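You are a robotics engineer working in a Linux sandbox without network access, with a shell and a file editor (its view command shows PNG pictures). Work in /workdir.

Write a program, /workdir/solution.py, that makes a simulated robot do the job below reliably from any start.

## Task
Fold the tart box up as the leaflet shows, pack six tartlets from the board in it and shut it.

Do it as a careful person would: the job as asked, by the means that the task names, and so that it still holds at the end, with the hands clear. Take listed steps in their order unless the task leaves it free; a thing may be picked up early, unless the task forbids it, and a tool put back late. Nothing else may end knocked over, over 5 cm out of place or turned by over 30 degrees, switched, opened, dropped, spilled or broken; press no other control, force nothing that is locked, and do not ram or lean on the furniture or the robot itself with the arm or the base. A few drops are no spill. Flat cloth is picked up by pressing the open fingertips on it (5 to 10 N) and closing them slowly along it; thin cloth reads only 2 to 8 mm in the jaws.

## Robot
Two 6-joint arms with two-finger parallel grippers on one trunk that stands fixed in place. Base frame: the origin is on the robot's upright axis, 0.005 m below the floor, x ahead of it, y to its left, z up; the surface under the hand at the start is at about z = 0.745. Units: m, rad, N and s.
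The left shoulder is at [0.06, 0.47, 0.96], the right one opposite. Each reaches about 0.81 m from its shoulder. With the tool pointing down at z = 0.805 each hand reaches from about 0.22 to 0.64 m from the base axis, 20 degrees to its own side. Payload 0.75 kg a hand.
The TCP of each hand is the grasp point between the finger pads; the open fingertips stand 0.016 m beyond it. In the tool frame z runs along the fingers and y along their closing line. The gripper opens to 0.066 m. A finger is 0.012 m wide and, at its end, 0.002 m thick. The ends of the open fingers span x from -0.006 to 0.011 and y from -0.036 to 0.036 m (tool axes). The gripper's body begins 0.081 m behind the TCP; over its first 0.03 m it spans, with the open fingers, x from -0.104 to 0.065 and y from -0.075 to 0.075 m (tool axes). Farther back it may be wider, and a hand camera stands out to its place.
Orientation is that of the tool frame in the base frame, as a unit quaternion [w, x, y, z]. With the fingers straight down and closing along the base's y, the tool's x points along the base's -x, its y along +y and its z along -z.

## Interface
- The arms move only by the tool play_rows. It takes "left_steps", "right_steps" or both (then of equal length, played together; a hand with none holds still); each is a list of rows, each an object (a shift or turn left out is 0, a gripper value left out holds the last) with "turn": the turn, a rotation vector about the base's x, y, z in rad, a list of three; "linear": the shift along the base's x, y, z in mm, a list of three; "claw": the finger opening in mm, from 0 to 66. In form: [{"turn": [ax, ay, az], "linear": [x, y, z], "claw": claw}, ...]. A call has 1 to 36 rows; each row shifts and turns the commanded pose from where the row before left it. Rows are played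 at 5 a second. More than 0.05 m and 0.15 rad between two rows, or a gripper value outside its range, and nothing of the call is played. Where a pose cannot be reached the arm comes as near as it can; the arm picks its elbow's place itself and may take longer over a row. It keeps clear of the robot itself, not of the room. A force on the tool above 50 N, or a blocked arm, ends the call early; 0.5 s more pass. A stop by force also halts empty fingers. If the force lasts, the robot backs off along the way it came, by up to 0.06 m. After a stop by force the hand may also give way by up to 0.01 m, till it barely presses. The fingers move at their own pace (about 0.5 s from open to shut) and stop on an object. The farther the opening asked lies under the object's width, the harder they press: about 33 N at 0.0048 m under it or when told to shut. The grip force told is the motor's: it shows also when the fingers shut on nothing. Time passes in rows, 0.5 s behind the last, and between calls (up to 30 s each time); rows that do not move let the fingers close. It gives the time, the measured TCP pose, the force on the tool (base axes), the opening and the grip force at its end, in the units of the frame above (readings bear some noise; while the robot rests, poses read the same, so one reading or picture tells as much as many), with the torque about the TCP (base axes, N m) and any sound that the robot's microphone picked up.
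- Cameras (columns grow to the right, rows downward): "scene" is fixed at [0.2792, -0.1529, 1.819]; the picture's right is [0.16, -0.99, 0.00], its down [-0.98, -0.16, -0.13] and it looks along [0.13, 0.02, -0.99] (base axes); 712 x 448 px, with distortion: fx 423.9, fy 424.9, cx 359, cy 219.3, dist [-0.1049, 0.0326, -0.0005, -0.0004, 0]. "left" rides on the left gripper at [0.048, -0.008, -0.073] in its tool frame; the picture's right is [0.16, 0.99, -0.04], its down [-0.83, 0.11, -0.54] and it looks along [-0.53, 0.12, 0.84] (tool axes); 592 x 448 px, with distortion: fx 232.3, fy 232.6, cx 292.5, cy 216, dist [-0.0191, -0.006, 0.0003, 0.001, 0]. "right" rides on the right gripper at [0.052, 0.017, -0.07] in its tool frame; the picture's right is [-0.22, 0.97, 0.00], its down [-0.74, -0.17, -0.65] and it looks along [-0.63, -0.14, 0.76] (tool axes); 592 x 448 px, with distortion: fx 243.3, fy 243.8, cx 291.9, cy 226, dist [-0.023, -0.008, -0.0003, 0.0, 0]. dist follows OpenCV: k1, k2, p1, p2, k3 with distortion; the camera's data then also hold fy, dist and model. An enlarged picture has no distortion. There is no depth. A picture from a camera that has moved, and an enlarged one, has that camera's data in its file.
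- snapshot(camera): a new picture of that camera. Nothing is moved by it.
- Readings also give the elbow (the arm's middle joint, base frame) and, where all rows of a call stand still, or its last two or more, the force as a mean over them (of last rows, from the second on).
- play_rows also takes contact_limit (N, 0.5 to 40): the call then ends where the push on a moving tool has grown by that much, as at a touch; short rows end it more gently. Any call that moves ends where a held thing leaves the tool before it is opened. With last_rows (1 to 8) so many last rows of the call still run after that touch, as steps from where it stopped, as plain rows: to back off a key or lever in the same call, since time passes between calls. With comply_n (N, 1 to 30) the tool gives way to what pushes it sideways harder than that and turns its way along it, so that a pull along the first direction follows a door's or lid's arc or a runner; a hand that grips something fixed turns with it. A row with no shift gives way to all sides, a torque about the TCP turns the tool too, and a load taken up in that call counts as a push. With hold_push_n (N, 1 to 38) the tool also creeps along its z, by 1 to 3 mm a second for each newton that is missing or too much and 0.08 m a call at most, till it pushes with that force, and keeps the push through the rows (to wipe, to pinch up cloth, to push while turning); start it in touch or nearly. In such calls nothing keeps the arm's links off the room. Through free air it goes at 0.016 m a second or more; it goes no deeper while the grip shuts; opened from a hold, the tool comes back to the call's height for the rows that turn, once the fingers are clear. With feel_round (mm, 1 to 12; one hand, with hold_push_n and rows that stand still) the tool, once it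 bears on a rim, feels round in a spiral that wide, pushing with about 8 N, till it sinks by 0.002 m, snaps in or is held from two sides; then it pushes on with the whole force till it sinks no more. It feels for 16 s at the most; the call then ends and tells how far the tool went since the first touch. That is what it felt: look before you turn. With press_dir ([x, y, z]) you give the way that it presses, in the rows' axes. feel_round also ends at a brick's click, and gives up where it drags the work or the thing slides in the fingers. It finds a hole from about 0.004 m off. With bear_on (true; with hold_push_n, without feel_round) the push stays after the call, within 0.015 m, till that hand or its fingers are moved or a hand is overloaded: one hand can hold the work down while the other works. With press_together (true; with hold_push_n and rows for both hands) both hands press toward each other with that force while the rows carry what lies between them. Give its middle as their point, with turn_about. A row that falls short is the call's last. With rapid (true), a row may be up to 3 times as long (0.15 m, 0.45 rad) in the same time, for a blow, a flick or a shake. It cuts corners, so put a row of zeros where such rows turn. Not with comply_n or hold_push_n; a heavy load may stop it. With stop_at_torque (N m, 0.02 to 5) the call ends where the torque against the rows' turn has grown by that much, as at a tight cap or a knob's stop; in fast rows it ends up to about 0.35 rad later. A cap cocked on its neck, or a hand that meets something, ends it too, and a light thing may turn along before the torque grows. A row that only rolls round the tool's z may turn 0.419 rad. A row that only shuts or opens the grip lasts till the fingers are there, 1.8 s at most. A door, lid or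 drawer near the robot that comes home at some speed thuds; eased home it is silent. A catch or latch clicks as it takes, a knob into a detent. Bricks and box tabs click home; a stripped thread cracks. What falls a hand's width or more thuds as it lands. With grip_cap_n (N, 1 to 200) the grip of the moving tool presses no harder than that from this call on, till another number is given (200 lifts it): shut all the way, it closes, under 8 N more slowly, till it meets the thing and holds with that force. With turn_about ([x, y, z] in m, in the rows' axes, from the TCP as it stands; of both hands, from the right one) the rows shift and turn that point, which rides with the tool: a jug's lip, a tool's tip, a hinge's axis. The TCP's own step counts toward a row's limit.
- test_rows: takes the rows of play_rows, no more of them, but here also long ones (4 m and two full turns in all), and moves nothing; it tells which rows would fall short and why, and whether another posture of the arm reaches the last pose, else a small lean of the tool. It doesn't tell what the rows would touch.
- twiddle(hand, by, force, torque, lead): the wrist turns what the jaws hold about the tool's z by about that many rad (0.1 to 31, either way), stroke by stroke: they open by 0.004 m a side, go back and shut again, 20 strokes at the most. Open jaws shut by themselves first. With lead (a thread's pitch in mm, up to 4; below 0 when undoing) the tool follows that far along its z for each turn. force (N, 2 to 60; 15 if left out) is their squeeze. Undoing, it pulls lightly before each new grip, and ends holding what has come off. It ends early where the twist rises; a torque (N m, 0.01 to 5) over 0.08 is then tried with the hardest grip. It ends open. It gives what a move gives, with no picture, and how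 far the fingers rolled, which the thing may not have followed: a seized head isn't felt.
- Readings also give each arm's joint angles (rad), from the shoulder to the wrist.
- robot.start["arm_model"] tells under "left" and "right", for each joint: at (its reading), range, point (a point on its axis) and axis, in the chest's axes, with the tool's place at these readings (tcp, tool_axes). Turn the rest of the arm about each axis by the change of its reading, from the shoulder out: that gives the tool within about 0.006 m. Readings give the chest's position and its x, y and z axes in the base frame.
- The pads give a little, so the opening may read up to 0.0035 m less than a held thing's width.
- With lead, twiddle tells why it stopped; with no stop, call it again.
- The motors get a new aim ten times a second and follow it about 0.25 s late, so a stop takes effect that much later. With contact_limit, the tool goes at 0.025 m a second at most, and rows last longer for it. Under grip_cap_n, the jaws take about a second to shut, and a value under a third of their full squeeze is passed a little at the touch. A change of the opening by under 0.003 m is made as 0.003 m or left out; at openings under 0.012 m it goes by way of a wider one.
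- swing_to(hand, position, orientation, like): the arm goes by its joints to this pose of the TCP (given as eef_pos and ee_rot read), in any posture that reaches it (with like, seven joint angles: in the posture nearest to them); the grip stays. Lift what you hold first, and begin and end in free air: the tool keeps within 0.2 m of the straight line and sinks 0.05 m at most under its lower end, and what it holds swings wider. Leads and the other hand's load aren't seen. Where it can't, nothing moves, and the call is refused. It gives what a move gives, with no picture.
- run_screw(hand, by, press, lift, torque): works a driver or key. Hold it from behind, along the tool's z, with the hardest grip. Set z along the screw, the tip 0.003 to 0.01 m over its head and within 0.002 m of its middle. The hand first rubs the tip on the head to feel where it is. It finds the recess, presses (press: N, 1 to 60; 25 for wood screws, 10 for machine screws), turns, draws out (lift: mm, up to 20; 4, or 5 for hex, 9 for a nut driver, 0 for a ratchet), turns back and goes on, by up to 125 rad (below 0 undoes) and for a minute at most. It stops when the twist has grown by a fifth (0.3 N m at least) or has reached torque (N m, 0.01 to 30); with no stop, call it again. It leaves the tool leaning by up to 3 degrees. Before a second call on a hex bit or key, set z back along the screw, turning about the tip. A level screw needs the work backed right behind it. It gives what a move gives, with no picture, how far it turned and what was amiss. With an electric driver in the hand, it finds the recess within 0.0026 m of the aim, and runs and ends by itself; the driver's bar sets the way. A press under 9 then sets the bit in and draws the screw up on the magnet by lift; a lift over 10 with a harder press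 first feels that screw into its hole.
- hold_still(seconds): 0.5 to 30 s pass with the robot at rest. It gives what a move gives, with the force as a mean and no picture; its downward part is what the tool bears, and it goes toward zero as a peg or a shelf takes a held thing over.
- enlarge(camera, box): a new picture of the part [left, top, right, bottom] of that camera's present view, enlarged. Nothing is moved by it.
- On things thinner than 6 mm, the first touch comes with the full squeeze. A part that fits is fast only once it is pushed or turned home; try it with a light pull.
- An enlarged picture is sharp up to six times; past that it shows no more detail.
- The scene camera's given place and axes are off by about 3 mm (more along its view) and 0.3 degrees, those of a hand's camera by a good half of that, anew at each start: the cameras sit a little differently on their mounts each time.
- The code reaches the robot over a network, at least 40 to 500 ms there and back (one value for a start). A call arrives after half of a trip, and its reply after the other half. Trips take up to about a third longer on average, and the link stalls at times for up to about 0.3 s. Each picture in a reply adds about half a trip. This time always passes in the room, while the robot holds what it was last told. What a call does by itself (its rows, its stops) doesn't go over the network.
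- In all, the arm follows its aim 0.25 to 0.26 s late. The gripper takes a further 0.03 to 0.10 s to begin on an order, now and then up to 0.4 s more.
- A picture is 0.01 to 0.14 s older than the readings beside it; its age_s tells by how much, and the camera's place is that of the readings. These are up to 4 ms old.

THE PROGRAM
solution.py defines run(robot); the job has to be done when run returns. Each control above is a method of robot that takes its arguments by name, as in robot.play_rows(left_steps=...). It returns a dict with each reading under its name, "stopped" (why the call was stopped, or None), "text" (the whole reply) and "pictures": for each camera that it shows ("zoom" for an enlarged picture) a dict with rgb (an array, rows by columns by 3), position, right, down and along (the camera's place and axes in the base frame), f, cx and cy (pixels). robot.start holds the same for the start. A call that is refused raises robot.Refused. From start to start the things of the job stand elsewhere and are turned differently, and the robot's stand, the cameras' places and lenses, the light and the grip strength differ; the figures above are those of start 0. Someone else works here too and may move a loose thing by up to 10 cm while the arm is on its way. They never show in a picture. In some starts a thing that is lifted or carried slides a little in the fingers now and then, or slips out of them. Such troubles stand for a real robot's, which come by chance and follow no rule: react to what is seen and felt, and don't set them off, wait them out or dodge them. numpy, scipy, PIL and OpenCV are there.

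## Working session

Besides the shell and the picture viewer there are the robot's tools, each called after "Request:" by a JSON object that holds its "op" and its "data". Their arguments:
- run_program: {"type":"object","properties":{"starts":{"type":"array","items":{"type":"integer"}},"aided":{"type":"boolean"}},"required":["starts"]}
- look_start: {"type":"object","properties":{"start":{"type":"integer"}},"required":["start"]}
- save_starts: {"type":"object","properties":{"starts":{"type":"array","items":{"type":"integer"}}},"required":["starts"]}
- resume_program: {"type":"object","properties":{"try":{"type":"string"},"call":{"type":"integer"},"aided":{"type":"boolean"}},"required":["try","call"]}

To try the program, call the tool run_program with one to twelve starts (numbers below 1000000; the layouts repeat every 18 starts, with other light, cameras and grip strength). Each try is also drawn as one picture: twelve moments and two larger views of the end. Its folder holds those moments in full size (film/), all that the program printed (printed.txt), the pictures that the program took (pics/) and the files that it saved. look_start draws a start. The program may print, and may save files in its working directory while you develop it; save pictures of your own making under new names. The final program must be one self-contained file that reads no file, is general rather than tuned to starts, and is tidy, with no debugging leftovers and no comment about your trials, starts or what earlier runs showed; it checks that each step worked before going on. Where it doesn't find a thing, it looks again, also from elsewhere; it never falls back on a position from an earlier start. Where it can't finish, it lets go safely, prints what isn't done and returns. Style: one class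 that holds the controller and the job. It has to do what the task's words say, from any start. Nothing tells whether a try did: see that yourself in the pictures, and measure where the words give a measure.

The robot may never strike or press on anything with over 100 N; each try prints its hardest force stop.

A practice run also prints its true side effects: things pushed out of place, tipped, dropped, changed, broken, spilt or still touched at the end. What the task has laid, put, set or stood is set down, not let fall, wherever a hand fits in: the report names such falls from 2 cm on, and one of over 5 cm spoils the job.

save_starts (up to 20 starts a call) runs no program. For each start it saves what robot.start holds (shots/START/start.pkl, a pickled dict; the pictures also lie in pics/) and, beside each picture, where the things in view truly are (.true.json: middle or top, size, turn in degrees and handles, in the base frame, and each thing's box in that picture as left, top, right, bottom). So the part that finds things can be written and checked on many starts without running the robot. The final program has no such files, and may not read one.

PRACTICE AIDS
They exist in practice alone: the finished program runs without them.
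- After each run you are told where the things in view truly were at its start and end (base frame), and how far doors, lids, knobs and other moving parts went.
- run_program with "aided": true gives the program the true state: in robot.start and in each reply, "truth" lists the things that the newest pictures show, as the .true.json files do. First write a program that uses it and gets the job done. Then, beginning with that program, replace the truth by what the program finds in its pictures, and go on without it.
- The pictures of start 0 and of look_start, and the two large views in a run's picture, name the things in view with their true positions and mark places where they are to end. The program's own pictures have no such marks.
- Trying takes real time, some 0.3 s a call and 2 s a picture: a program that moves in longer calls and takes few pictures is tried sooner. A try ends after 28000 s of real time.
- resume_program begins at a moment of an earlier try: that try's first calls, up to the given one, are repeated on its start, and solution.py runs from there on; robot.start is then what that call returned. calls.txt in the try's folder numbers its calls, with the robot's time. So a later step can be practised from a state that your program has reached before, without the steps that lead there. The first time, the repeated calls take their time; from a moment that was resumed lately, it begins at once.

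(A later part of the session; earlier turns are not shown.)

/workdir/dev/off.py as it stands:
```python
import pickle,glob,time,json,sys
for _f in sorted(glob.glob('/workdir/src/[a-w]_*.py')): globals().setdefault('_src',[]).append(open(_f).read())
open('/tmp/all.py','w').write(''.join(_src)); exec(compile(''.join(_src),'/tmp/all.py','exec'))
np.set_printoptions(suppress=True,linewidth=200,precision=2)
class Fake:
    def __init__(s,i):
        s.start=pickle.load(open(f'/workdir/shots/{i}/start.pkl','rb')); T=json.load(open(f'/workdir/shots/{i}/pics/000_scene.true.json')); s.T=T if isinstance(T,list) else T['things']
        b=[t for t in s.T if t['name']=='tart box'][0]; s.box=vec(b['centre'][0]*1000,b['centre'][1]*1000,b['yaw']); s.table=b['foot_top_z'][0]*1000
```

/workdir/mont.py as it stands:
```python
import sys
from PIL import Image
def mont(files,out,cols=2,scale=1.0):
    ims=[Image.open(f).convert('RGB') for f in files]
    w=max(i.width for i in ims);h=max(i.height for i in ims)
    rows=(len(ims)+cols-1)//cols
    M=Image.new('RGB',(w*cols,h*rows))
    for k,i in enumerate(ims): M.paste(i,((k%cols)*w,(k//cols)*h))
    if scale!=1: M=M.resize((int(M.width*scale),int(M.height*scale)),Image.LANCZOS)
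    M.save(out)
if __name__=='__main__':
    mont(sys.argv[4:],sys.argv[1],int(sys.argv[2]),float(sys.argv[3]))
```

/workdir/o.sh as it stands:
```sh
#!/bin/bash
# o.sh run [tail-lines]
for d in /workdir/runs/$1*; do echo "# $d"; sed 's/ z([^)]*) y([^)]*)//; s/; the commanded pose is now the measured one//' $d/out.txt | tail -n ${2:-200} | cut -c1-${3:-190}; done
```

```bash
cd /workdir && cat src/b_vis.py src/d_see.py src/e_plan.py
```

```text
def project(picture, points):
    """Pixels of points given in the camera's own axes."""
    depth = np.maximum(points[..., 2], 1)
    x, y = points[..., 0] / depth, points[..., 1] / depth
    k = picture.get("dist", np.zeros(5))
    r2 = np.minimum(x * x + y * y, 4)
    radial = 1 + r2 * (k[0] + r2 * (k[1] + r2 * k[4]))
    x, y = (x * radial + 2 * k[2] * x * y + k[3] * (r2 + 2 * x * x),
            y * radial + 2 * k[3] * x * y + k[2] * (r2 + 2 * y * y))
    return np.stack([picture["cx"] + picture["f"] * x, picture["cy"] + picture.get("fy", picture["f"]) * y], -1)


def sample(image, pixels):
    pixels = pixels.astype(np.float32)
    return cv2.remap(image, pixels[..., 0], pixels[..., 1], cv2.INTER_LINEAR)


def greenness(colours):
    return np.log((colours[..., 1] + 8) / (colours[..., 0] + 8))


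def place_points(frames, panel, points):
    axes, shifts = (np.array(column) for column in zip(*frames.values()))
    return np.einsum("nij,nj->ni", axes[panel], points) + shifts[panel]


def meets_box(frames, eye, rays):
    """Which of the rays from the eye (box frame) meet the box."""
    hit = np.zeros(len(rays), bool)
    for name, (axes, shift) in frames.items():
        start, _, out = panel_edges(PANELS[name][3])
        origin, ways = (eye - shift) @ axes, rays @ axes
        for level in (0, CARD / 2, CARD):
            at = origin + ways * ((level - origin[2]) / (ways[:, 2] + 1e-9))[:, None]
            hit |= (at @ out.T - (start * out).sum(1) < 0.2).all(1)
    return hit


def match_outline(picture, eye, axes, angles, reach):
    """Look, within `reach` pixels of the box's expected outline, for where card borders on table.

    eye and axes are the camera's, in the box frame. Returns the outline's points (panel, flat place), the pixels and
    normals found for them, and how many points that should have shown were missed.
    """
    frames = panel_frames(angles)
    turned = np.array([frame[0] for frame in frames.values()])[RIM_PANEL]
    middle = place_points(frames, RIM_PANEL, RIM_POINT)
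    out = np.einsum("nij,nj->ni", turned, RIM_OUT)
    across = unit(np.cross(middle - eye, np.cross(out, turned[:, :, 2])))
    across *= np.sign((across * out).sum(1))[:, None]
    flat = RIM_POINT + Z * CARD / 2 * np.sign((across * turned[:, :, 2]).sum(1))[:, None]
    rays = place_points(frames, RIM_PANEL, flat) - eye
    far = np.linalg.norm(rays, axis=1)[:, None]
    pixel = project(picture, rays @ axes)
    height, width = picture["rgb"].shape[:2]
    keep = (rays @ axes[:, 2] > 0.5 * far[:, 0]) & (pixel > 4).all(1) & (pixel < (width - 5, height - 5)).all(1)
    for step in (2, 5):
        keep[keep] = ~meets_box(frames, eye, (rays + across * far * step / picture["f"])[keep])
    if keep.sum() < 5:
        return None
    tangent = unit(project(picture, (rays + np.cross(out, turned[:, :, 2])) @ axes) - pixel)
    normal = np.c_[tangent[:, 1], -tangent[:, 0]]
    normal *= np.sign(((project(picture, (rays + across) @ axes) - pixel) * normal).sum(1))[:, None]
    pixel, normal = pixel[keep], normal[keep]

    steps = np.arange(-reach - 4, reach + 4.1, 0.5)
    colours = sample(picture["smooth"], pixel[:, None] + normal[:, None] * steps[:, None])
    band = cv2.blur(colours, (5, 1))
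    inner, outer = band[:, 2:-14], band[:, 14:-2]
    level = np.percentile(colours[..., 1], 90)
    rise = greenness(outer) - greenness(inner)
    valid = (rise > 0.07) & (inner[..., 1] > 0.42 * level) & (inner[..., 0] > 0.8 * outer[..., 0]) & (outer[..., 1] > 0.25 * level)
    if valid.any():
        valid &= greenness(inner) > np.median(greenness(inner)[valid]) - 0.13
    white = cv2.GaussianBlur(colours[..., 0] - 0.5 * colours[..., 1], (5, 1), 1)
    fall = (white[:, 6:-10] - white[:, 10:-6]) / (inner[..., 1] + 20)
    best = np.clip((fall * valid).argmax(1), 1, fall.shape[1] - 2)
    rows = np.arange(len(best))
    a, b, c = fall[rows, best - 1], fall[rows, best], fall[rows, best + 1]
    found = valid[rows, best] & (b >= np.maximum(a, c)) & (b > 0.02)
    offset = steps[best + 8] + 0.25 * (a - c) / np.minimum(a - 2 * b + c, -1e-9)
    missed = ~found & (colours[:, len(steps) // 2 - 8:len(steps) // 2 + 9, 1].min(1) > 0.42 * level)
    return dict(panel=RIM_PANEL[keep][found], flat=flat[keep][found], normal=normal[found],
                pixel=(pixel + normal * offset[:, None])[found], missed=RIM_PANEL[keep][missed])


def outline_errors(picture, eye, axes, angles, match):
    points = place_points(panel_frames(angles), match["panel"], match["flat"])
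    return ((project(picture, (points - eye) @ axes) - match["pixel"]) * match["normal"]).sum(1)


def fit_outline(pictures, model, start, spread, reaches, prior=None):
    """Adjust parameters till the box's outline fits the pictures.

    model(parameters, picture) gives the camera's place and axes in the box frame, and the crease angles. `spread` is
    how far each parameter may be from `prior`. Returns the parameters, their spread afterwards, and for each panel the
    number of outline points that fit and that don't.
    """
    x = np.array(start, float)
    prior = x.copy() if prior is None else prior
    normal_matrix = np.eye(len(x))
    for reach in reaches:
        matches = [(picture, match_outline(picture, *model(x, picture), reach)) for picture in pictures]
        matches = [(picture, match) for picture, match in matches if match]

        def errors(p):
            return np.concatenate([[]] + [outline_errors(picture, *model(p, picture), match) for picture, match in matches])

        error = errors(x)
        slope = np.array([(errors(x + step * 1e-3) - error) * 1e3 for step in np.diag(spread)]).T
        for scale in (reach, reach / 2, reach / 3, reach / 4):
            weight = 1 / (1 + (error / scale) ** 2) ** 2 / max(1, reach / 4) ** 2
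            normal_matrix = slope.T @ (slope * weight[:, None]) + np.eye(len(x))
            change = -np.linalg.solve(normal_matrix, slope.T @ (weight * error) + (x - prior) / spread)
            x, error = x + change * spread, error + slope @ change
    panel, missed = (np.concatenate([[]] + [match[key] for _, match in matches]).astype(int) for key in ("panel", "missed"))
    close = abs(errors(x)) < 1.5
    fit_outline.last = matches, errors(x)  # DEV
    good, bad = (np.bincount(p, minlength=len(PANELS)) for p in (panel[close], np.r_[panel[~close], missed]))
    return x, spread * np.sqrt(np.diag(np.linalg.inv(normal_matrix))), good, bad

    # ---- Seeing

    def picture(self, camera, reply=None):
        pictures = (reply or self.call("snapshot", camera=camera))["pictures"]
        picture = dict(pictures.get("zoom") or pictures[camera], camera=camera)
        picture["smooth"] = cv2.GaussianBlur(picture["rgb"].astype(np.float32), (0, 0), 0.7)
        eye, axes = np.array(picture["position"]) * 1000, np.c_[picture["right"], picture["down"], picture["along"]]
        if camera in HANDS:
            tcp, tool = self.read_pose(camera)
            picture["motors"], eye, axes = self.motors(camera), (eye - tcp) @ tool, tool.T @ axes
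        picture["mount"] = eye, axes
        return picture

    def close_up(self, places, margin):
        """An enlarged scene picture of some places and their surroundings."""
        whole = self.overview
        eye, axes = self.camera(whole)
        pixels = project(whole, (places - eye) @ axes)
        margin *= whole["f"] / (eye[2] - self.table)
        box = np.clip([pixels.min(0) - margin, pixels.max(0) + margin], 0, whole["rgb"].shape[1::-1])
        return self.picture("scene", self.call("enlarge", camera="scene", box=box.astype(int).ravel().tolist()))

    def camera(self, picture, errors=None):
        """The true place and axes of the camera that took a picture."""
        eye, axes = picture["mount"]
        if picture["camera"] not in HANDS:
            return eye, axes
        errors = self.errors[picture["camera"]] if errors is None else errors
        tcp, tool = self.pose(picture["camera"], picture["motors"], errors)
        return tcp + tool @ (eye + errors[9:12]), tool @ turn(np.radians(errors[12:])) @ axes

    def box_frame(self, box=None):
        x, y, yaw = self.box if box is None else box
        return vec(x, y, self.table), about(Z, yaw)

    def box_outline(self):
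        origin, axes = self.box_frame()
        return origin + place_points(panel_frames(self.angles), RIM_PANEL, RIM_POINT) @ axes.T

    def seen_from_box(self, camera, box=None):
        origin, axes = self.box_frame(box)
        return (camera[0] - origin) @ axes, axes.T @ camera[1]

    def top_view(self, picture, height=0.0):
        """The picture laid onto GRID, at a height over the table."""
        eye, axes = self.camera(picture)
        points = (np.dstack([GRID, np.full(GRID.shape[:2], self.table + height)]) - eye) @ axes
        return sample(picture["smooth"], project(picture, points)) * (points[..., 2:] > 0.5 * np.linalg.norm(points, axis=2)[..., None])

    def table_and_card(self, picture):
        """Which cells of GRID show bare table, and which show something white."""
        view = self.top_view(picture)
        green, light = greenness(view), view[..., 1]
        middle = (abs(GRID - (470, 200)) < (200, 500)).all(2) & (light > 60)
        table_green = np.percentile(green[middle], 85)
        table_light = np.median(light[middle & (abs(green - table_green) < 0.04)])
        bright = middle & (light > table_light) & (green < table_green - 0.08) & (green > table_green - 0.4)
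        card_green = np.median(green[bright]) if bright.any() else table_green - 0.25
        share = (green - card_green) / (table_green - card_green)
        return (share > 0.55) & (light > 0.45 * table_light), (abs(share) < 0.45) & (light > 0.75 * table_light)

    def search_box(self, picture, yaws):
        """The place and yaw at which the box's plan best covers something white with table around it."""
        table, card = (mask.astype(np.float32) for mask in self.table_and_card(picture))
        frames, best = panel_frames(self.angles), (-np.inf, None)
        for yaw in yaws:
            shape = np.zeros((191, 191), np.float32)
            for name, (axes, shift) in frames.items():
                corners = (panel_edges(PANELS[name][3])[0] @ axes.T + shift) @ about(Z, yaw).T
                cv2.fillConvexPoly(shape, np.round(corners[:, 1::-1] / CELL + 95).astype(np.int32), 1)
            border = cv2.dilate(shape, np.ones((9, 9))) - shape
            score = sum(cv2.filter2D(image, -1, kernel, borderType=cv2.BORDER_CONSTANT)
                        for image, kernel in ((0.3 * card - 2 * table, shape), (table - 3 * card, border)))
            if score.max() > best[0]:
                best = score.max(), vec(*GRID[np.unravel_index(score.argmax(), score.shape)], yaw)
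        return best[1]

    def find_blank(self):
        """Find the flat blank; its known size also gives the table's height."""
        def model(x, picture):
            eye, axes = self.seen_from_box(self.camera(picture), x[:3])
            return eye - Z * x[3], axes, {}

        whole = self.overview = self.picture("scene")
        self.box = self.search_box(whole, np.arange(-180, 180, 3))
        for enlarged in (False, True):
            picture = self.close_up(self.box_outline(), 25) if enlarged else whole
            x, _, good, bad = fit_outline([picture], model, np.r_[self.box, 0], vec(15, 15, 4, 8), (8, 5, 3, 2))
            self.box, self.table = x[:3], self.table + x[3]
        print("blank", self.box, round(self.table, 1), good.sum(), bad.sum())  # DEV
        return whole

    def calibration_views(self, hand, count):
        """Poses from which the hand's camera sees the blank, picked to tell the most about the arm's errors."""
        origin, box_axes = self.box_frame()
        marks = origin + RIM_POINT[(abs(RIM_POINT[:, :2] - (0, 75)) > (120, 255)).any(1)][::5] @ box_axes.T
        picture, random, options = self.picture(hand, self.robot.start), np.random.default_rng(0), []
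        for _ in range(6000):
            at = vec(random.uniform(*LANE), origin[1] + random.uniform(-330, 330), self.table + random.uniform(100, 170))
            along = unit(origin + box_axes @ vec(random.uniform(-90, 90), random.uniform(-170, 300), 0) - at - Z * 90)
            point = waypoint(at, tool_axes(along, about(Z, random.uniform(0, 360))[0]), 66, speed=0)
            if along[2] > -cos(42) or at[0] - 200 * along[0] > LANE[1] + 50 or not self.can_reach(hand, point, 0.3):
                continue
            picture["motors"] = self.joints(hand, point["tcp"], point["axes"])
            cameras = [self.camera(picture, errors) for errors in np.r_[np.zeros((1, 15)), np.diag(ARM_ERRORS) / 100]]
            pixels = np.array([project(picture, (marks - eye) @ axes) for eye, axes in cameras])
            shown = (abs(pixels[0] - (296, 105)) < (270, 85)).all(1) & (unit(marks - cameras[0][0]) @ cameras[0][1][:, 2] > 0.6)
            if shown.sum() >= 14:
                slope = (pixels[1:] - pixels[0])[:, shown].reshape(15, -1) * 100 / np.sqrt(shown.sum())
                options.append((slope @ slope.T, picture["motors"], point))
            if len(options) == 150:
                break
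        known, chosen = np.eye(15), []
        for _ in range(min(count, len(options))):
            chosen.append(options.pop(int(np.argmax([np.linalg.slogdet(known + option[0])[1] for option in options]))))
            known += chosen[-1][0]
        q = self.motors(hand)
        while chosen:
            _, q, point = chosen.pop(int(np.argmin([abs(option[1] - q).max() for option in chosen])))
            yield point

    def calibrate(self, hand, count):
        """Learn the arm's errors from pictures of the flat blank."""
        def model(errors, picture):
            return *self.seen_from_box(self.camera(picture, errors)), {}

        pictures = []
        for point in list(self.calibration_views(hand, count)):
            self.travel(hand, point)
            pictures.append(self.picture(hand))
        errors, spread, good, bad = fit_outline(pictures, model, self.errors[hand], ARM_ERRORS, (40, 30, 20, 12, 6, 3, 3), np.zeros(15))
        self.errors[hand] = errors
        self.wanted[hand] = self.pose(hand)
        print(hand, errors.round(2), good.sum(), bad.sum())  # DEV

    def at(self, place, along, closing, claw, box=None, push=(0, 0, 0), **more):
        """A waypoint given in the box's frame."""
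        origin, axes = self.box_frame(box)
        return waypoint(origin + axes @ place, axes @ tool_axes(along, closing), claw, push=axes @ push, **more)

    def look(self, loose=(), hands=(), shift=8.0):
        """Correct the box's place, and the angles of the loose creases (name: how far each may be off)."""
        loose = dict(loose)

        def model(x, picture):
            return *self.seen_from_box(self.camera(picture), x[:3]), {**self.angles, **dict(zip(loose, x[3:]))}

        start = np.r_[self.box, [self.angles[name] for name in loose]]
        pictures = [self.close_up(self.box_outline(), 40)] + [self.picture(hand) for hand in hands]
        x, spread, good, bad = fit_outline(pictures, model, start, vec(shift, shift, shift / 4, *loose.values()), (30, 20, 12, 8, 4, 3))
        self.box = x[:3]
        self.angles.update(zip(loose, x[3:]))
        return spread, good, bad

    # ---- Where on the table the box is worked on

    def map_table(self, picture):
        """Note the table's top, the board, and what else stands about."""
        def cleaned(mask):
            mask = cv2.morphologyEx(mask.astype(np.uint8), cv2.MORPH_OPEN, np.ones((3, 3)))
            return cv2.morphologyEx(mask, cv2.MORPH_CLOSE, np.ones((9, 9)))

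        def filled(cells):
            return cv2.fillConvexPoly(np.zeros(GRID.shape[:2], np.uint8), cv2.convexHull(np.round(cells).astype(np.int32)), 1)

        def largest(mask):
            outlines = cv2.findContours(cleaned(mask), cv2.RETR_EXTERNAL, cv2.CHAIN_APPROX_SIMPLE)[0]
            if not outlines:
                raise Trouble("the table or the board is not to be seen")
            return filled(max(outlines, key=cv2.contourArea))

        view, (table, white) = self.top_view(picture), self.table_and_card(picture)
        own = filled((self.box_outline()[:, :2] - GRID[0, 0])[:, ::-1] / CELL)
        self.support = largest(table | own)
        self.board = largest(self.support & (view[..., 0] > 1.35 * view[..., 2] + 5) & ~table & ~white)
        tall = cleaned(white & self.support & (1 - cv2.dilate(own | self.board, np.ones((5, 5)))))
        self.heights = np.minimum(tall * 10 + 2.2 * depth_in(tall), 270) + self.board * (BOARD + TARTLET_HEIGHT)
        self.room = depth_in(self.heights == 0) - depth_in(self.heights > 0)

    def clearance(self, boxes):
        """How far the box, as it is now, would be from other things at each of these places."""
        outline = place_points(panel_frames(self.angles), RIM_PANEL, RIM_POINT)[:, :2].astype(np.float32)
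        corners = cv2.convexHull(outline)[:, 0]
        points = [a + (b - a) * part for a, b in zip(corners, np.roll(corners, 1, 0)) for part in np.arange(0, 1, 25 / np.linalg.norm(b - a))]
        return np.min([on_grid(self.room, on_boxes(boxes, *point)) for point in points], 0)

    def work_place(self, stage):
        """The best place for the box at a stage of the job; where it lies now, if that is nearly as good."""
        boxes = np.stack(np.meshgrid(np.arange(320, 460, 4), np.arange(-60, 400, 4), np.arange(-20, 21, 2.5)), -1).reshape(-1, 3)
        boxes = np.r_[[self.box], boxes]

        def beyond(hand, reach, x, y):
            return np.linalg.norm(on_boxes(boxes, x, y) - SHOULDER[hand][:2], axis=1) - reach

        def too_near(x, *ys):
            return 2 * (PLINTH_EDGE + self.errors["left"][6] + 25 - np.max([on_boxes(boxes, x, y)[:, 0] for y in ys], 0))

        shortfalls = {
            "side": [too_near(-189, -45, 45), beyond("left", 550, 100, 0)],
            "front": [too_near(-184, -126), too_near(-170, 45), 12 - on_grid(self.room, on_boxes(boxes, -68, -215)),
                      0.5 * beyond("right", 695, -68, -66), beyond("left", 570, 100, -126)],
            "back": [too_near(-184, 121), 0.5 * beyond("right", 670, -96, -53), beyond("left", 550, 100, 0)],
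            "right lid wing": [too_near(-90, 290), beyond("left", 530, 130, 230)],
            "left lid wing": [too_near(-174, 205, 250), beyond("left", 530, 130, 230)],
            "packed": [too_near(-172, -110), 0.1 * beyond("right", 570, 56, 32), beyond("left", 560, -96, 45)],
        }
        shortfalls = [shortfall for part in stage for shortfall in shortfalls[part]] + [2 * (20 - self.clearance(boxes))]
        shortfalls += [50 - 50 * on_grid(self.support, on_boxes(boxes, -85, y)) for y in (-80, 80, 260)]
        cost = (np.maximum(shortfalls, 0) ** 2).sum(0) + 0.3 * boxes[:, 2] ** 2 + 0.02 * np.linalg.norm(boxes - self.box, axis=1)
        return boxes[cost.argmin()] if cost[0] > cost.min() + 120 else self.box

    def slide_way(self, goal):
        """The places through which the box gets to the goal with the most room to spare."""
        count = int(max(np.linalg.norm((goal - self.box)[:2]) / 12, abs(goal - self.box)[2] / 2.5)) + 2
        bows = [vec(x, y, 0) for x in range(-60, 61, 20) for y in range(-60, 61, 20)]
        ways = np.linspace(self.box, goal, count) + np.array([np.outer(sin(np.linspace(0, 180, count)), bow) for bow in bows])
        squeeze = np.maximum(20 - self.clearance(ways.reshape(-1, 3)), 0).reshape(len(bows), -1)
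        return ways[((squeeze ** 2).mean(1) + 0.3 * np.linalg.norm(bows, axis=1)).argmin()]
```

```bash
cd /workdir && cat dev/harness.py dev/x1.py dev/x2.py dev/dry.py dev/sub.py; ls runs | tail -20; ls runs/078_start1
```

```text
import zlib, pickle, builtins, traceback, time
np.set_printoptions(suppress=True, linewidth=200, precision=1)
_f=open('out.txt','w')
def print(*a): builtins.print(*a,file=_f,flush=True)
_s=lambda a,k=1:'('+' '.join('%.*f'%(k,x) for x in a)+')'
_n=lambda n:''.join(w[0] for w in n.split())
class Dev(TartBoxJob):
    def __init__(s,robot):
        super().__init__(robot); s.n=0; s.T={}; s.log=[]; s.tips={h:0 for h in HANDS}; s.shown={}; s.t0=None; s.quiet=False; s.looking=None; s.take(robot.start)
    def take(s,r):
        for t in r.get('truth',[]):
            if t['name']!='tartlet': s.T[t['name'].replace('tart box ','')]=t
        N={t['name']:t for t in r.get('truth',[])}
        if 'tart box lid' in N and 'tart box' in N and 'tart box back wall' not in N:
            b=N['tart box']; d=(np.array(N['tart box lid']['pivot'])-b['centre'])*1000@about(Z,b['yaw']); s.T['back wall']=dict(now=bearing((d[1]-86.5,d[2]-b['tilt']*1.5))-b['tilt'])
        if 'truth' in r: s.fresh=[t['name'].replace('tart box ','') for t in r['truth']]; s.tarts=[t for t in r['truth'] if t['name']=='tartlet']
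    def call(s,c,**k):
        s.n+=1; r=super().call(c,**k); s.take(r)
        if c!='snapshot' and c!='enlarge':
            extra=[l for l in r['text'].split('\n') if not l.startswith(('time','left_','right_','chest','left joints','right joints','stops so far','head pan'))]
            if extra: print('  !!',[e[:200] for e in extra])
        return r
    def tbox(s):
        b=s.T['tart box']; t=vec(b['centre'][0]*1000,b['centre'][1]*1000,b['yaw'])
        if s.t0 is None: s.t0=s.box-t
        return t+s.t0
    def truth(s):
        if not s.T: return ''
        d=s.tbox()-s.box; now={'box':(_s(np.r_[d[:2]@about(Z,s.box[2])[:2,:2],d[2]],0) if abs(d).max()>1.6 else '0')+('tilt%g'%s.T['tart box']['tilt'] if s.T['tart box']['tilt'] else '')}
        now.update({_n(n):'%.0f'%(round(t['now'])+0.) for n,t in s.T.items() if 'now' in t})
        o=' '.join('%s=%s'%kv for kv in now.items() if s.shown.get(kv[0],'0')!=kv[1]); s.shown=now; return o
    def sync(s,box=True):
        s.angles.update({n:t['now'] for n,t in s.T.items() if n in s.angles})
        if box: s.box=s.tbox()
    def move(s,left=(),right=(),**k):
        import sys; fr=sys._getframe(1); n=s.n
        while fr.f_code.co_name in ('settle','travel','follow'): fr=fr.f_back
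        tag=fr.f_code.co_name; K=SPLIT.get(tag)
        if K and (not len(left) or not len(right)):
            for i in range(0,max(len(left),len(right)),K): s.move1(tag,left[i:i+K],right[i:i+K],**k)
        else: s.move1(tag,left,right,**k)
    def move1(s,tag,left,right,**k):
        n=s.n
        try: super().move(left,right,**k)
        finally:
            for h,w in zip(HANDS,(left,right)):
                if len(w): SERVO.append((s.n,tag,h,s.joints(h,*s.wanted[h]),s.motors(h),s.heading[h].copy(),s.lead[h].copy(),s.push[h],s.reading[h+'_contact_force']))
            o='%d %s:'%(s.n,tag); c,B=s.box_frame()
            for h,w in zip(HANDS,(left,right)):
                if not len(w):
                    if tag in SPLIT and s.push[h].any(): o+=' %sF%s'%(h[0],_s(s.reading[h+'_contact_force']@B,0))
                    continue
                p,R=s.pose(h); g=s.gap(h); sd=np.sign(w[-1]['tip'][1]); tp=lambda k:_s((p+R@vec(3,k*(g/2+1),16)-c)@B)
                o+=' %s%s%s F%s g%.1f/%.0f'%(h[0].upper(),tp(sd),tp(-sd) if sd else '',_s(s.reading[h+'_contact_force']@B,0),g,s.reading[h+'_grip_force'])+(' z%s y%s'%(_s(R[:,2]@B,2),_s(R[:,1]@B,2)) if tag in SPLIT else '')
            if s.n>n and not s.quiet and tag not in QUIET: print(o,s.truth())
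    def picture(s,camera,reply=None):
        p=super().picture(camera,reply)
        if reply is not s.robot.start: s.log.append(dict(n=s.n,pic={k:v for k,v in p.items() if k not in('smooth','rgb')},png=cv2.imencode('.png',p['rgb'])[1],state=s.state(),look=s.looking,motors={h:s.motors(h) for h in HANDS},gaps={h:s.gap(h) for h in HANDS}))
        return p
    def state(s): return pickle.loads(pickle.dumps({k:v for k,v in s.__dict__.items() if k not in('overview','robot','log','reading','heights','room','support','board')}))
    def close_up(s,*a):
        p=super().close_up(*a)
        if s.looking and AIDED: s.sync(False)
        return p
    def look(s,*a,**k):
        b=s.box.copy(); an=dict(s.angles); s.looking=(s.n,a,k)
        if AIDED: s.sync(False)
        try: r=super().look(*a,**k)
        finally: s.looking=None
        d=s.box-b
        print('%d look'%s.n,_s(np.r_[d[:2]@about(Z,b[2])[:2,:2],d[2]],0),' '.join('%s~%.0f'%(_n(n),s.angles[n]) for n in dict(a[0] if a else ())),'%d/%d'%(r[1].sum(),r[2].sum()),s.truth())
        if AIDED:
            s.sync(False); d=s.tbox()-s.box
            if abs(d).max()>4: s.sync()
        return r
    def mark(s,name): open('state_%s.pkl'%name,'wb').write(zlib.compress(pickle.dumps({**s.state(),**{k:np.minimum(s.__dict__[k],250).astype(s.__dict__[k].dtype).round() for k in ('heights','room','support','board') if k in s.__dict__},'stage':name}))); print('== mark',name,s.n,'t=%.0f'%s.reading['time'])
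SERVO=[]; SPLIT={}
QUIET={'calibrate','park','hover','hold_down','approach','lift_off','pry','carry','release_box','hold_box'}
STATE=None; AIDED=True
def run(robot):
    g=Dev(robot)
    if STATE: g.__dict__.update(pickle.loads(zlib.decompress(STATE))); g.take(robot.start); g.overview=g.picture('scene')
    try: exp(g)
    except Trouble as e: print('TROUBLE',e,[f.name for f in traceback.extract_tb(e.__traceback__)])
    except Exception: print(traceback.format_exc()[-700:])
    finally: g.mark('end'); pickle.dump(g.log,open('log.pkl','wb')); pickle.dump(SERVO,open('servo.pkl','wb'))
def survey(g):
    for h in HANDS: g.wake(h)
    g.park(*HANDS); g.map_table(g.find_blank()); g.tbox()
    g.close_up(np.c_[GRID[g.board>0],np.full(g.board.sum(),g.table)],20)
    g.calibrate('left',8); g.park('left'); g.calibrate('right',6); g.park('right'); g.look()
STAGES=[('cal',survey),('sides',Dev.fold_sides),('front',Dev.fold_front),('back',Dev.fold_back)]
def exp(g):
    names=[n for n,_ in STAGES]
    for n,f in STAGES[names.index(g.stage)+1 if STATE else 0:]: f(g); g.mark(n)
def exp(g):
    g.fold_front_ear(1); g.mark("ears")
    SPLIT.update(tuck_inner_wall=4,roll_front_wall=2)
    g.roll_front_wall(); g.look(); g.mark('S1'); g.seat_far_ear(); g.tuck_inner_wall(); g.press_tabs_home(); g.mark('front')
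    if g.clicks==2: g.fold_back()
# dry run of solution.py on parked pictures of runs: python3 dev/dry.py 067_start3 ...   (reach / room only)
import os,pickle,sys,time; os.chdir('/tmp'); G={}; exec(compile(open('/workdir/solution.py').read(),'/workdir/solution.py','exec'),G); globals().update({k:v for k,v in G.items() if k!='print'})
G['print']=lambda *a:print(*a) if a[0] in('goal','plan') else None
class Dry(Dev):
    def pose(s,h,*a,**k): return s.wanted[h] if hasattr(s,'wanted') and not a else super().pose(h,*a,**k)
    def motors(s,h):
        q=s.joints(h,*s.wanted[h]) if hasattr(s,'wanted') else None
        return super().motors(h) if q is None else q
    def gap(s,h): return s.claw[h] or 50
    def play(s,c,o):
        for h in c[-1]: s.claw[h]=c[-1][h][2]
        s.rows+=len(c)+5; return [],None
    def move(s,left=(),right=(),**k):
        fr=sys._getframe(1)
        while fr.f_code.co_name in('settle','travel','follow','approach','park'): fr=fr.f_back
        tag='%s:%d'%(fr.f_code.co_name,fr.f_lineno)
        W=[list(w) or [s.here(h)] for h,w in zip(HANDS,(left,right))]
        r=room_between(*map(hand_balls,W)); bad=['%s%d/%d'%(h[0],i,len(w)) for h,w in zip(HANDS,(left,right)) for i,p in enumerate(w) if not s.can_reach(h,p,0)]
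        if r<10 or bad: print('  ',tag,'room %.0f'%r,*bad[:6])
        TartBoxJob.move(s,left,right,**k)
    def call(s,*a,**k): return s.reading
    sync=mark=look=wake=lambda s,*a,**k:None
def make(run):
    class R: start=pickle.load(open('/workdir/shots/%d/start.pkl'%(int(run.split('start')[1])%18),'rb'))
    R.start['left_grip_force']=10
    L=pickle.load(open('/workdir/runs/%s/log.pkl'%run,'rb')); g=Dry(R); g.rows=0; st=[e for e in L if e['look']][0]['state']
    for k in('box','table','errors'): setattr(g,k,st[k])
    p=dict(L[0]['pic']); p['rgb']=cv2.imdecode(L[0]['png'],1); p['smooth']=cv2.GaussianBlur(p['rgb'].astype(np.float32),(0,0),.7)
    g.park(*HANDS); g.map_table(p); return g
if __name__=='__main__':
  for run in sys.argv[1:]:
    print(run); g=make(run); t=time.time()
    try:
        for n,f in STAGES[1:]: f(g)
        print('dry ok, cpu %.0f s, sim %.0f s'%(time.time()-t,g.rows/5))
    except Trouble as e: print('TROUBLE',e,['%s:%d'%(f.name,f.lineno) for f in traceback.extract_tb(e.__traceback__)])
def sub(f,a,b,n=1):
    f='/workdir/'+f; s=open(f).read(); assert s.count(a)>=1,(f,a); assert n==0 or s.count(a)==1,('many',f,a); open(f,'w').write(s.replace(a,b))
def put(f,name,text):
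    """replace def name (method or function) by text"""
    import re
    f='/workdir/'+f; s=open(f).read(); m=re.search(r'^( *)def %s\('%name,s,re.M); assert m,(f,name)
    e=re.search(r'\n+(?= {0,%d}\S)'%len(m[1]),s[m.start():]); j=m.start()+e.start() if e else len(s.rstrip('\n'))
    open(f,'w').write(s[:m.start()]+text.strip('\n')+s[j:] if text.strip() else s[:m.start()].rstrip('\n')+s[j:])
067_start3
067_start5
067_start8
067_start9
068_start0
068_start1
068_start12
068_start13
068_start16
068_start4
069_start1
070_start1
071_start1
072_start1
073_start1
074_start1
075_start1
076_start1
077_start1
078_start1
calls.txt
film
film.png
log.pkl
out.txt
pics
printed.txt
servo.pkl
solution.py
state_S1.pkl
state_ears.pkl
state_end.pkl
```

```bash
cd /workdir && ./o.sh 078 60 220; echo; ./o.sh 051 30 200
```

```text
# /workdir/runs/078_start1
112 fold_front_ear: R(-70.6 -169.2 4.4) F(-3 -4 21) g0.0/23 iw=0 fw=0
115 fold_front_ear: L(63.0 -82.3 80.0) F(0 0 -4) g23.8/0 box=(-2 1 1) rfe=81 rs=75
117 look (-4 -4 1) rfe~83 297/52 box=0
== mark ears 117 t=309
plan 64 -6
119 roll_front_wall: L(-104.9 45.7 28.4) F(-1 0 7) g1.9/30 box=(-11 -1 -1) ls=90 rs=74
120 roll_front_wall: L(-104.9 45.7 28.4) F(-1 -0 8) g1.9/30 
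121 roll_front_wall: L(-88.8 43.2 61.3) F(-5 3 2) g1.9/30 box=(1 -5 -1)tilt8
123 roll_front_wall: R(-62.5 -178.8 7.9)(-63.1 -153.5 25.2) F(-1 -8 3) g28.7/2 box=(2 3 0)tilt7 wt=-1 fw=-3 ls=92 bw=-2
124 roll_front_wall: L(-96.7 47.8 28.1) F(2 1 18) g1.9/30 box=(-1 2 0) iw=3 wt=4 fw=7 ls=90 bw=0
125 roll_front_wall: L(-96.9 47.7 28.0) F(1 2 21) g1.9/30 ls=89
126 roll_front_wall: lF(0 2 22) R(-63.7 -159.2 40.7)(-64.6 -135.5 59.4) F(2 1 -5) g28.3/2 iw=8 wt=10 fw=24 ls=88
127 roll_front_wall: lF(2 2 25) R(-64.0 -138.5 64.8)(-65.1 -116.5 85.3) F(1 -1 -3) g28.1/1 iw=7 wt=9 lfe=85 fw=45
128 roll_front_wall: lF(1 2 22) R(-65.0 -104.4 82.7)(-66.8 -85.3 105.9) F(-1 -8 3) g28.1/0 box=(-2 2 0) iw=6 wt=8 lfe=88 fw=72 rfe=83
129 roll_front_wall: lF(2 2 22) R(-66.2 -86.5 84.4)(-68.6 -69.3 108.7) F(-3 -7 4) g27.9/0 wt=7 lfe=89 fw=85 ls=89 rfe=88
130 roll_front_wall: lF(1 2 22) R(-67.2 -67.8 72.8)(-69.3 -50.6 96.9) F(-3 -11 6) g27.7/0 iw=12 wt=26 lfe=100 fw=91 rfe=98
131 roll_front_wall: lF(1 2 23) R(-67.4 -56.9 57.5)(-69.5 -40.8 80.8) F(-2 -3 11) g26.4/0 wt=66 lfe=90 fw=90 rfe=113
132 roll_front_wall: lF(2 1 25) R(-67.3 -57.5 48.9)(-69.4 -41.1 72.0) F(-1 -3 10) g26.4/0 wt=86 fw=88 rfe=114
133 roll_front_wall: L(-99.0 45.2 28.1) F(0 0 2) g7.8/0 rF(-2 -5 10) iw=11 wt=88
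134 roll_front_wall: L(-99.2 44.9 28.1) F(-1 -0 3) g23.8/0 rF(-1 -4 10) iw=10
135 roll_front_wall: L(-96.0 43.3 75.6) F(-1 0 -4) g23.8/0 rF(-1 -4 10) wt=89
136 look (-2 2 1)  184/61 box=0
== mark S1 136 t=345
138 seat_far_ear: L(96.9 46.7 73.5) F(-0 0 -3) g23.9/0 iw=9 wt=90 rfe=113 rs=92
plan 62 0
140 tuck_inner_wall: L(53.4 -50.3 47.7)(53.3 -106.4 47.7) F(-2 1 16) g54.1/1 rF(-1 -3 10) iw=10 rfe=112
141 tuck_inner_wall: lF(-3 -9 17) R(-69.1 -113.8 85.3) F(16 34 -25) g27.4/0 box=(-29 -47 16)tilt9 iw=11 wt=89 lfe=89
  !! ['stopped in row 4 (right hand): the force on the tool passed its limit at 50 N (the readings are from after the stop)']
TROUBLE stopped in row 4 (right hand): the force on the tool passed its limit at 50 N (the readings are from after the stop) ['run', 'exp', 'tuck_inner_wall', 'park', 'move', 'move1', 'move']
== mark end 143 t=366

# /workdir/runs/051_start12
125 roll_front_wall: L(-108.0 48.0 25.9) F(-2 1 4) g35.8/0 box=(0 0 0) iw=0
126 roll_front_wall: L(-103.9 46.8 30.5) F(-0 1 -5) g35.8/0 
127 roll_front_wall: L(-103.2 44.9 27.4) F(-3 3 2) g35.8/0 
128 roll_front_wall: L(-91.0 45.8 60.4) F(-2 0 -1) g1.9/33 box=(1 2 0)tilt8 ls=90 fw=0
129 roll_front_wall: R(-64.8 -207.1 11.2)(-66.2 -182.7 28.2) F(-5 -6 3) g27.8/0 fw=-3 wt=-1 iw=-1
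130 roll_front_wall: R(-65.4 -206.9 9.9)(-66.9 -182.1 27.1) F(-3 -7 3) g28.2/0 box=(0 2 0)tilt8 fw=-4
131 roll_front_wall: R(-64.7 -177.8 10.7)(-66.1 -152.8 27.7) F(-3 -10 3) g28.2/1 box=(1 6 0)tilt7 ls=91 wt=-2 bw=-1
132 roll_front_wall: L(-100.7 47.2 27.7) F(1 -1 22) g1.9/33 box=(-4 5 1) ls=89 fw=7 wt=3 iw=3 bw=0
133 roll_front_wall: R(-66.5 -151.2 54.1)(-68.6 -128.1 73.4) F(0 -2 -4) g28.2/1 ls=88 fw=31 wt=9 iw=8
134 roll_front_wall: R(-68.6 -84.4 85.2)(-73.2 -66.9 109.4) F(-3 -6 3) g28.2/1 lfe=89 fw=84 wt=7 iw=6 rfe=88
135 roll_front_wall: R(-71.1 -76.3 76.3)(-75.4 -58.6 100.4) F(-5 -13 4) g28.2/1 lfe=90 fw=91 wt=9 rfe=92
136 roll_front_wall: R(-69.5 -69.5 71.5)(-73.8 -51.5 96.1) F(-5 -12 10) g28.8/2 lfe=111 wt=22 iw=11 rfe=95
137 roll_front_wall: R(-69.7 -63.3 64.8)(-73.8 -46.7 88.1) F(-4 -6 12) g26.9/0 lfe=106 wt=45 iw=12 rfe=101
138 roll_front_wall: R(-70.4 -61.8 54.9)(-74.4 -45.8 77.4) F(0 0 14) g25.9/0 lfe=90 fw=90 wt=74 rfe=106
139 roll_front_wall: R(-70.3 -61.7 50.3)(-74.2 -45.8 72.5) F(-2 -5 18) g25.6/0 ls=89 fw=89 wt=89 iw=10
140 roll_front_wall: L(-101.6 46.4 27.8) F(0 -0 2) g23.7/0 wt=92 iw=7
141 rise: L(-100.9 43.6 99.1) F(0 0 -4) g23.7/0 wt=93
== mark S1 141 t=349
== mark end 141 t=349
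```

```bash
cd /workdir && cat old/f_rear.py | sed -n '/def shut_lid/,$p'; cat dev/ov.py; ls runs/078_start1/film runs/078_start1/pics
```

```text
    def shut_lid(self, hold):
        def behind(back_off, height, above, force, sense, aside):
            """The lower finger behind the back wall, the upper one on the lid when that is `above` degrees from shut."""
            span = vec(3 + 55 * cos(above) - 2 * sin(above), 48.6 + 55 * sin(above) + 2 * cos(above) - 35)
            lean, gap = bearing(span), np.interp(back_off, (80, 150), (min(np.hypot(*span) - 2, 66), 24))
            return self.at(vec(0, 89.5 + back_off, height), (-Y * sin(lean) - Z * cos(lean)) * cos(aside) + X * sin(aside),
                           (Y * cos(lean) - Z * sin(lean)) * sense, gap, finger=sense, speed=10, push=-vec(0, sin(above), cos(above)) * force)

        def tuck(place, lean, sense, push=0):
            return self.at(vec(-10, *place), self.leaning("right", lean), X * sense, 0, speed=6, push=Y * push)

        steps = [(*place, 35, 0) for place in ((250, 30), (150, 50), (130, 54), (110, 58), (90, 62), (70, 60), (42, 57), (20, 49))]
        steps += [(0, 35, above, force) for above, force in ((35, 4), (27, 4), (19, 4), (14, 6), (9, 9), (4, 10), (-1, 12), (-1, 0))]
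        steps += [(8, 42, -1, 0), (15, 90, -1, 0)]
        way = self.best_ways(left=[[behind(*step, sense, aside) for step in steps] for sense in (1, -1) for aside in (0, 15)])
        self.settle("left", [dict(way[0], tcp=way[0]["tcp"] + vec(0, 40, 90), speed=0), way[0]], within=3)
        self.move(way[1:9])
        origin, axes = self.box_frame()
        self.move(right=[hold[-2], hold[1], hold[1], dict(hold[1], tcp=hold[1]["tcp"] + axes @ vec(0, -16, 22)),
                         dict(hold[1], tcp=hold[1]["tcp"] + axes @ vec(0, -90, 25))])
        self.move(way[9:11])
        self.mark("ajar")  # DEV
        steps = [((-130, 110), 0), ((-95, 95), 0), ((-86, 80), 2), ((-77, 75), 4), ((-72, 70), 5), ((-73, 56), 4), ((-105, 70), 0)]
        push = self.best_ways(right=[[tuck(place, lean, sense, force) for place, force in steps] for lean in (28, 35, 42) for sense in (1, -1)])
        self.settle("right", [dict(push[0], speed=0), push[1]], within=3)
        self.picture("right")
        for k in (2, 3, 4, 5):
            self.move(right=push[k:k + 1])
        for k in (11, 12, 13):
            self.move(way[k:k + 1])
        self.move(right=push[6:])
        self.move(way[14:15])
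        self.move(way[15:17])
        self.move(way[17:])
exec(open('/workdir/dev/off.py').read())
def pic(e):
    p=dict(e['pic']); p['rgb']=cv2.imdecode(e['png'],1); p['smooth']=cv2.GaussianBlur(p['rgb'].astype(np.float32),(0,0),.7); return p
def job(e,start=0):
    j=TartBoxJob(Fake(start%18)); j.__dict__.update(pickle.loads(pickle.dumps(e['state']))); return j,pic(e)
def draw(j,p,k=1):
    o=cv2.resize(p['rgb'],None,fx=k,fy=k,interpolation=cv2.INTER_CUBIC); eye,ax=j.seen_from_box(j.camera(p)); m=match_outline(p,eye,ax,j.angles,5)
    if m:
        P=project(p,(place_points(panel_frames(j.angles),m['panel'],m['flat'])-eye)@ax)
        for u,v in zip(P,m['pixel']): cv2.circle(o,tuple(np.round((v+.5)*k-.5).astype(int).tolist()),1,(0,0,255),-1); cv2.circle(o,tuple(np.round((u+.5)*k-.5).astype(int).tolist()),1,(255,0,0),-1)
    return o
def logs(run): return {e['n']:e for e in pickle.load(open(glob.glob(f'/workdir/runs/{run}/log.pkl')[0],'rb'))}
def sheet(tiles,cols,k=1,out='/tmp/m.png'):
    h=max(t.shape[0] for t in tiles); w=max(t.shape[1] for t in tiles); im=np.zeros((-(-len(tiles)//cols)*h,cols*w,3),np.uint8)
    for i,t in enumerate(tiles): im[i//cols*h:i//cols*h+t.shape[0],i%cols*w:i%cols*w+t.shape[1]]=t
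    cv2.imwrite(out,cv2.resize(im[...,::-1],None,fx=k,fy=k,interpolation=cv2.INTER_AREA if k<1 else cv2.INTER_CUBIC))
runs/078_start1/film:
00_274s.png
01_274s.png
02_274s.png
03_289s.png
04_309s.png
05_309s.png
06_325s.png
07_325s.png
08_343s.png
09_361s.png
10_361s.png
11_366s.png

runs/078_start1/pics:
141_zoom.json
141_zoom.png
142_scene.json
142_scene.png
152_zoom.json
152_zoom.png
173_zoom.json
173_zoom.png
```

```bash
cd /workdir && ls runs/07[567]_start1/pics; ./o.sh 077 20 200; ./o.sh 076 20 200
```

```text
runs/075_start1/pics:
170_zoom.json
170_zoom.png
171_scene.json
171_scene.png
195_zoom.json
195_zoom.png

runs/076_start1/pics:
170_zoom.json
170_zoom.png
171_scene.json
171_scene.png
172_right.json
172_right.png
174_right.json
174_right.png
177_right.json
177_right.png

runs/077_start1/pics:
170_zoom.json
170_zoom.png
171_scene.json
171_scene.png
181_left.json
181_left.png
182_right.json
182_right.png
187_left.json
187_left.png
188_right.json
188_right.png
# /workdir/runs/077_start1
135 seat_far_ear: L(97.9 46.1 74.8) F(2 -0 -4) g23.8/0 iw=3 wt=96 fw=85 ls=90 rs=90
138 exp: L(55.4 -50.0 51.4)(55.4 -105.8 51.5) F(1 -0 2) g53.8/0 rF(-0 -1 16) 
139 exp: L(54.9 -49.6 48.7)(54.9 -105.6 48.8) F(3 -1 9) g54.0/0 rF(-0 0 15) wt=97
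140 exp: L(55.0 -49.7 48.4)(55.0 -105.5 48.8) F(4 -3 12) g53.8/0 rF(-0 0 16) 
141 exp: L(55.0 -49.8 48.1)(54.8 -105.6 48.3) F(-4 4 19) g53.8/0 rF(1 1 16) 
['tart box', 'tartlet', 'inside', 'tartlet', 'tartlet', 'tartlet', 'tartlet', 'tartlet', 'right front ear', 'left front ear', 'wall top', 'inner wall', 'front wall', 'left side', 'right side', 'left b
144 exp: lF(-4 3 20) R(-68.8 -60.4 61.2) F(-1 -4 5) g27.2/0 rfe=89
145 exp: lF(-4 2 17) R(-69.6 -66.7 61.5) F(5 11 -6) g27.6/0 box=(-2 -3 2)tilt1 iw=5 wt=96
146 exp: lF(-5 2 19) R(-70.0 -72.7 61.5) F(6 12 -8) g27.7/0 box=(-4 -6 4)tilt1
147 exp: lF(-4 -0 18) R(-69.5 -82.7 61.5) F(6 13 -8) g27.9/0 box=(-9 -13 7)
150 exp: lF(-3 -1 17) R(-69.0 -93.0 61.3) F(7 13 -11) g28.1/1 box=(-13 -20 10) iw=6
151 exp: lF(-4 -2 19) R(-65.9 -108.8 65.3) F(9 14 -13) g28.3/2 box=(-19 -31 15)tilt1
152 exp: lF(-6 -4 19) R(-61.3 -123.9 72.8) F(10 15 -14) g28.5/2 box=(-25 -42 21)tilt4
153 exp: lF(1 -2 7) R(-73.3 -140.3 105.4) F(4 8 -5) g27.9/0 box=(-21 -34 23) iw=20 wt=93 lfe=90 fw=86 rfe=90
== mark end 153 t=376
# /workdir/runs/076_start1
135 exp: R(-69.2 -60.6 61.3) F(-2 -5 10) g26.4/0 ls=90 rs=91
137 exp: R(-69.4 -60.5 63.0) F(1 3 -1) g27.4/0 wt=92 fw=85 ls=89 rs=89
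138 exp: R(-69.5 -61.8 63.8) F(3 5 -2) g27.6/0 iw=5 wt=90 fw=84 rs=88
== mark end 139 t=345
```

View /workdir/runs/078_start1/film/11_366s.png

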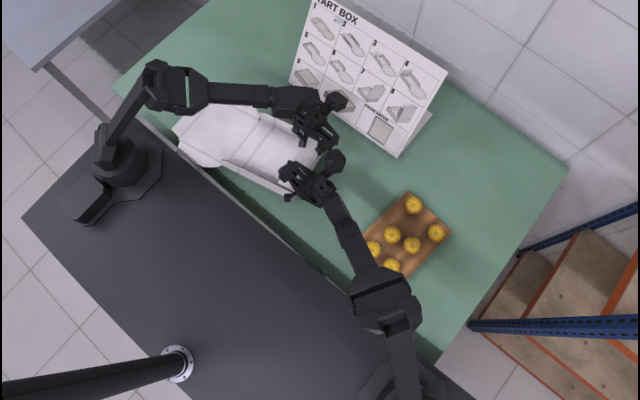

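```bash
cd /workdir && python3 mont.py /tmp/m.png 2 1.2 runs/077_start1/pics/181_left.png runs/077_start1/pics/182_right.png runs/077_start1/pics/187_left.png runs/077_start1/pics/188_right.png
```

```text
(no output)
```

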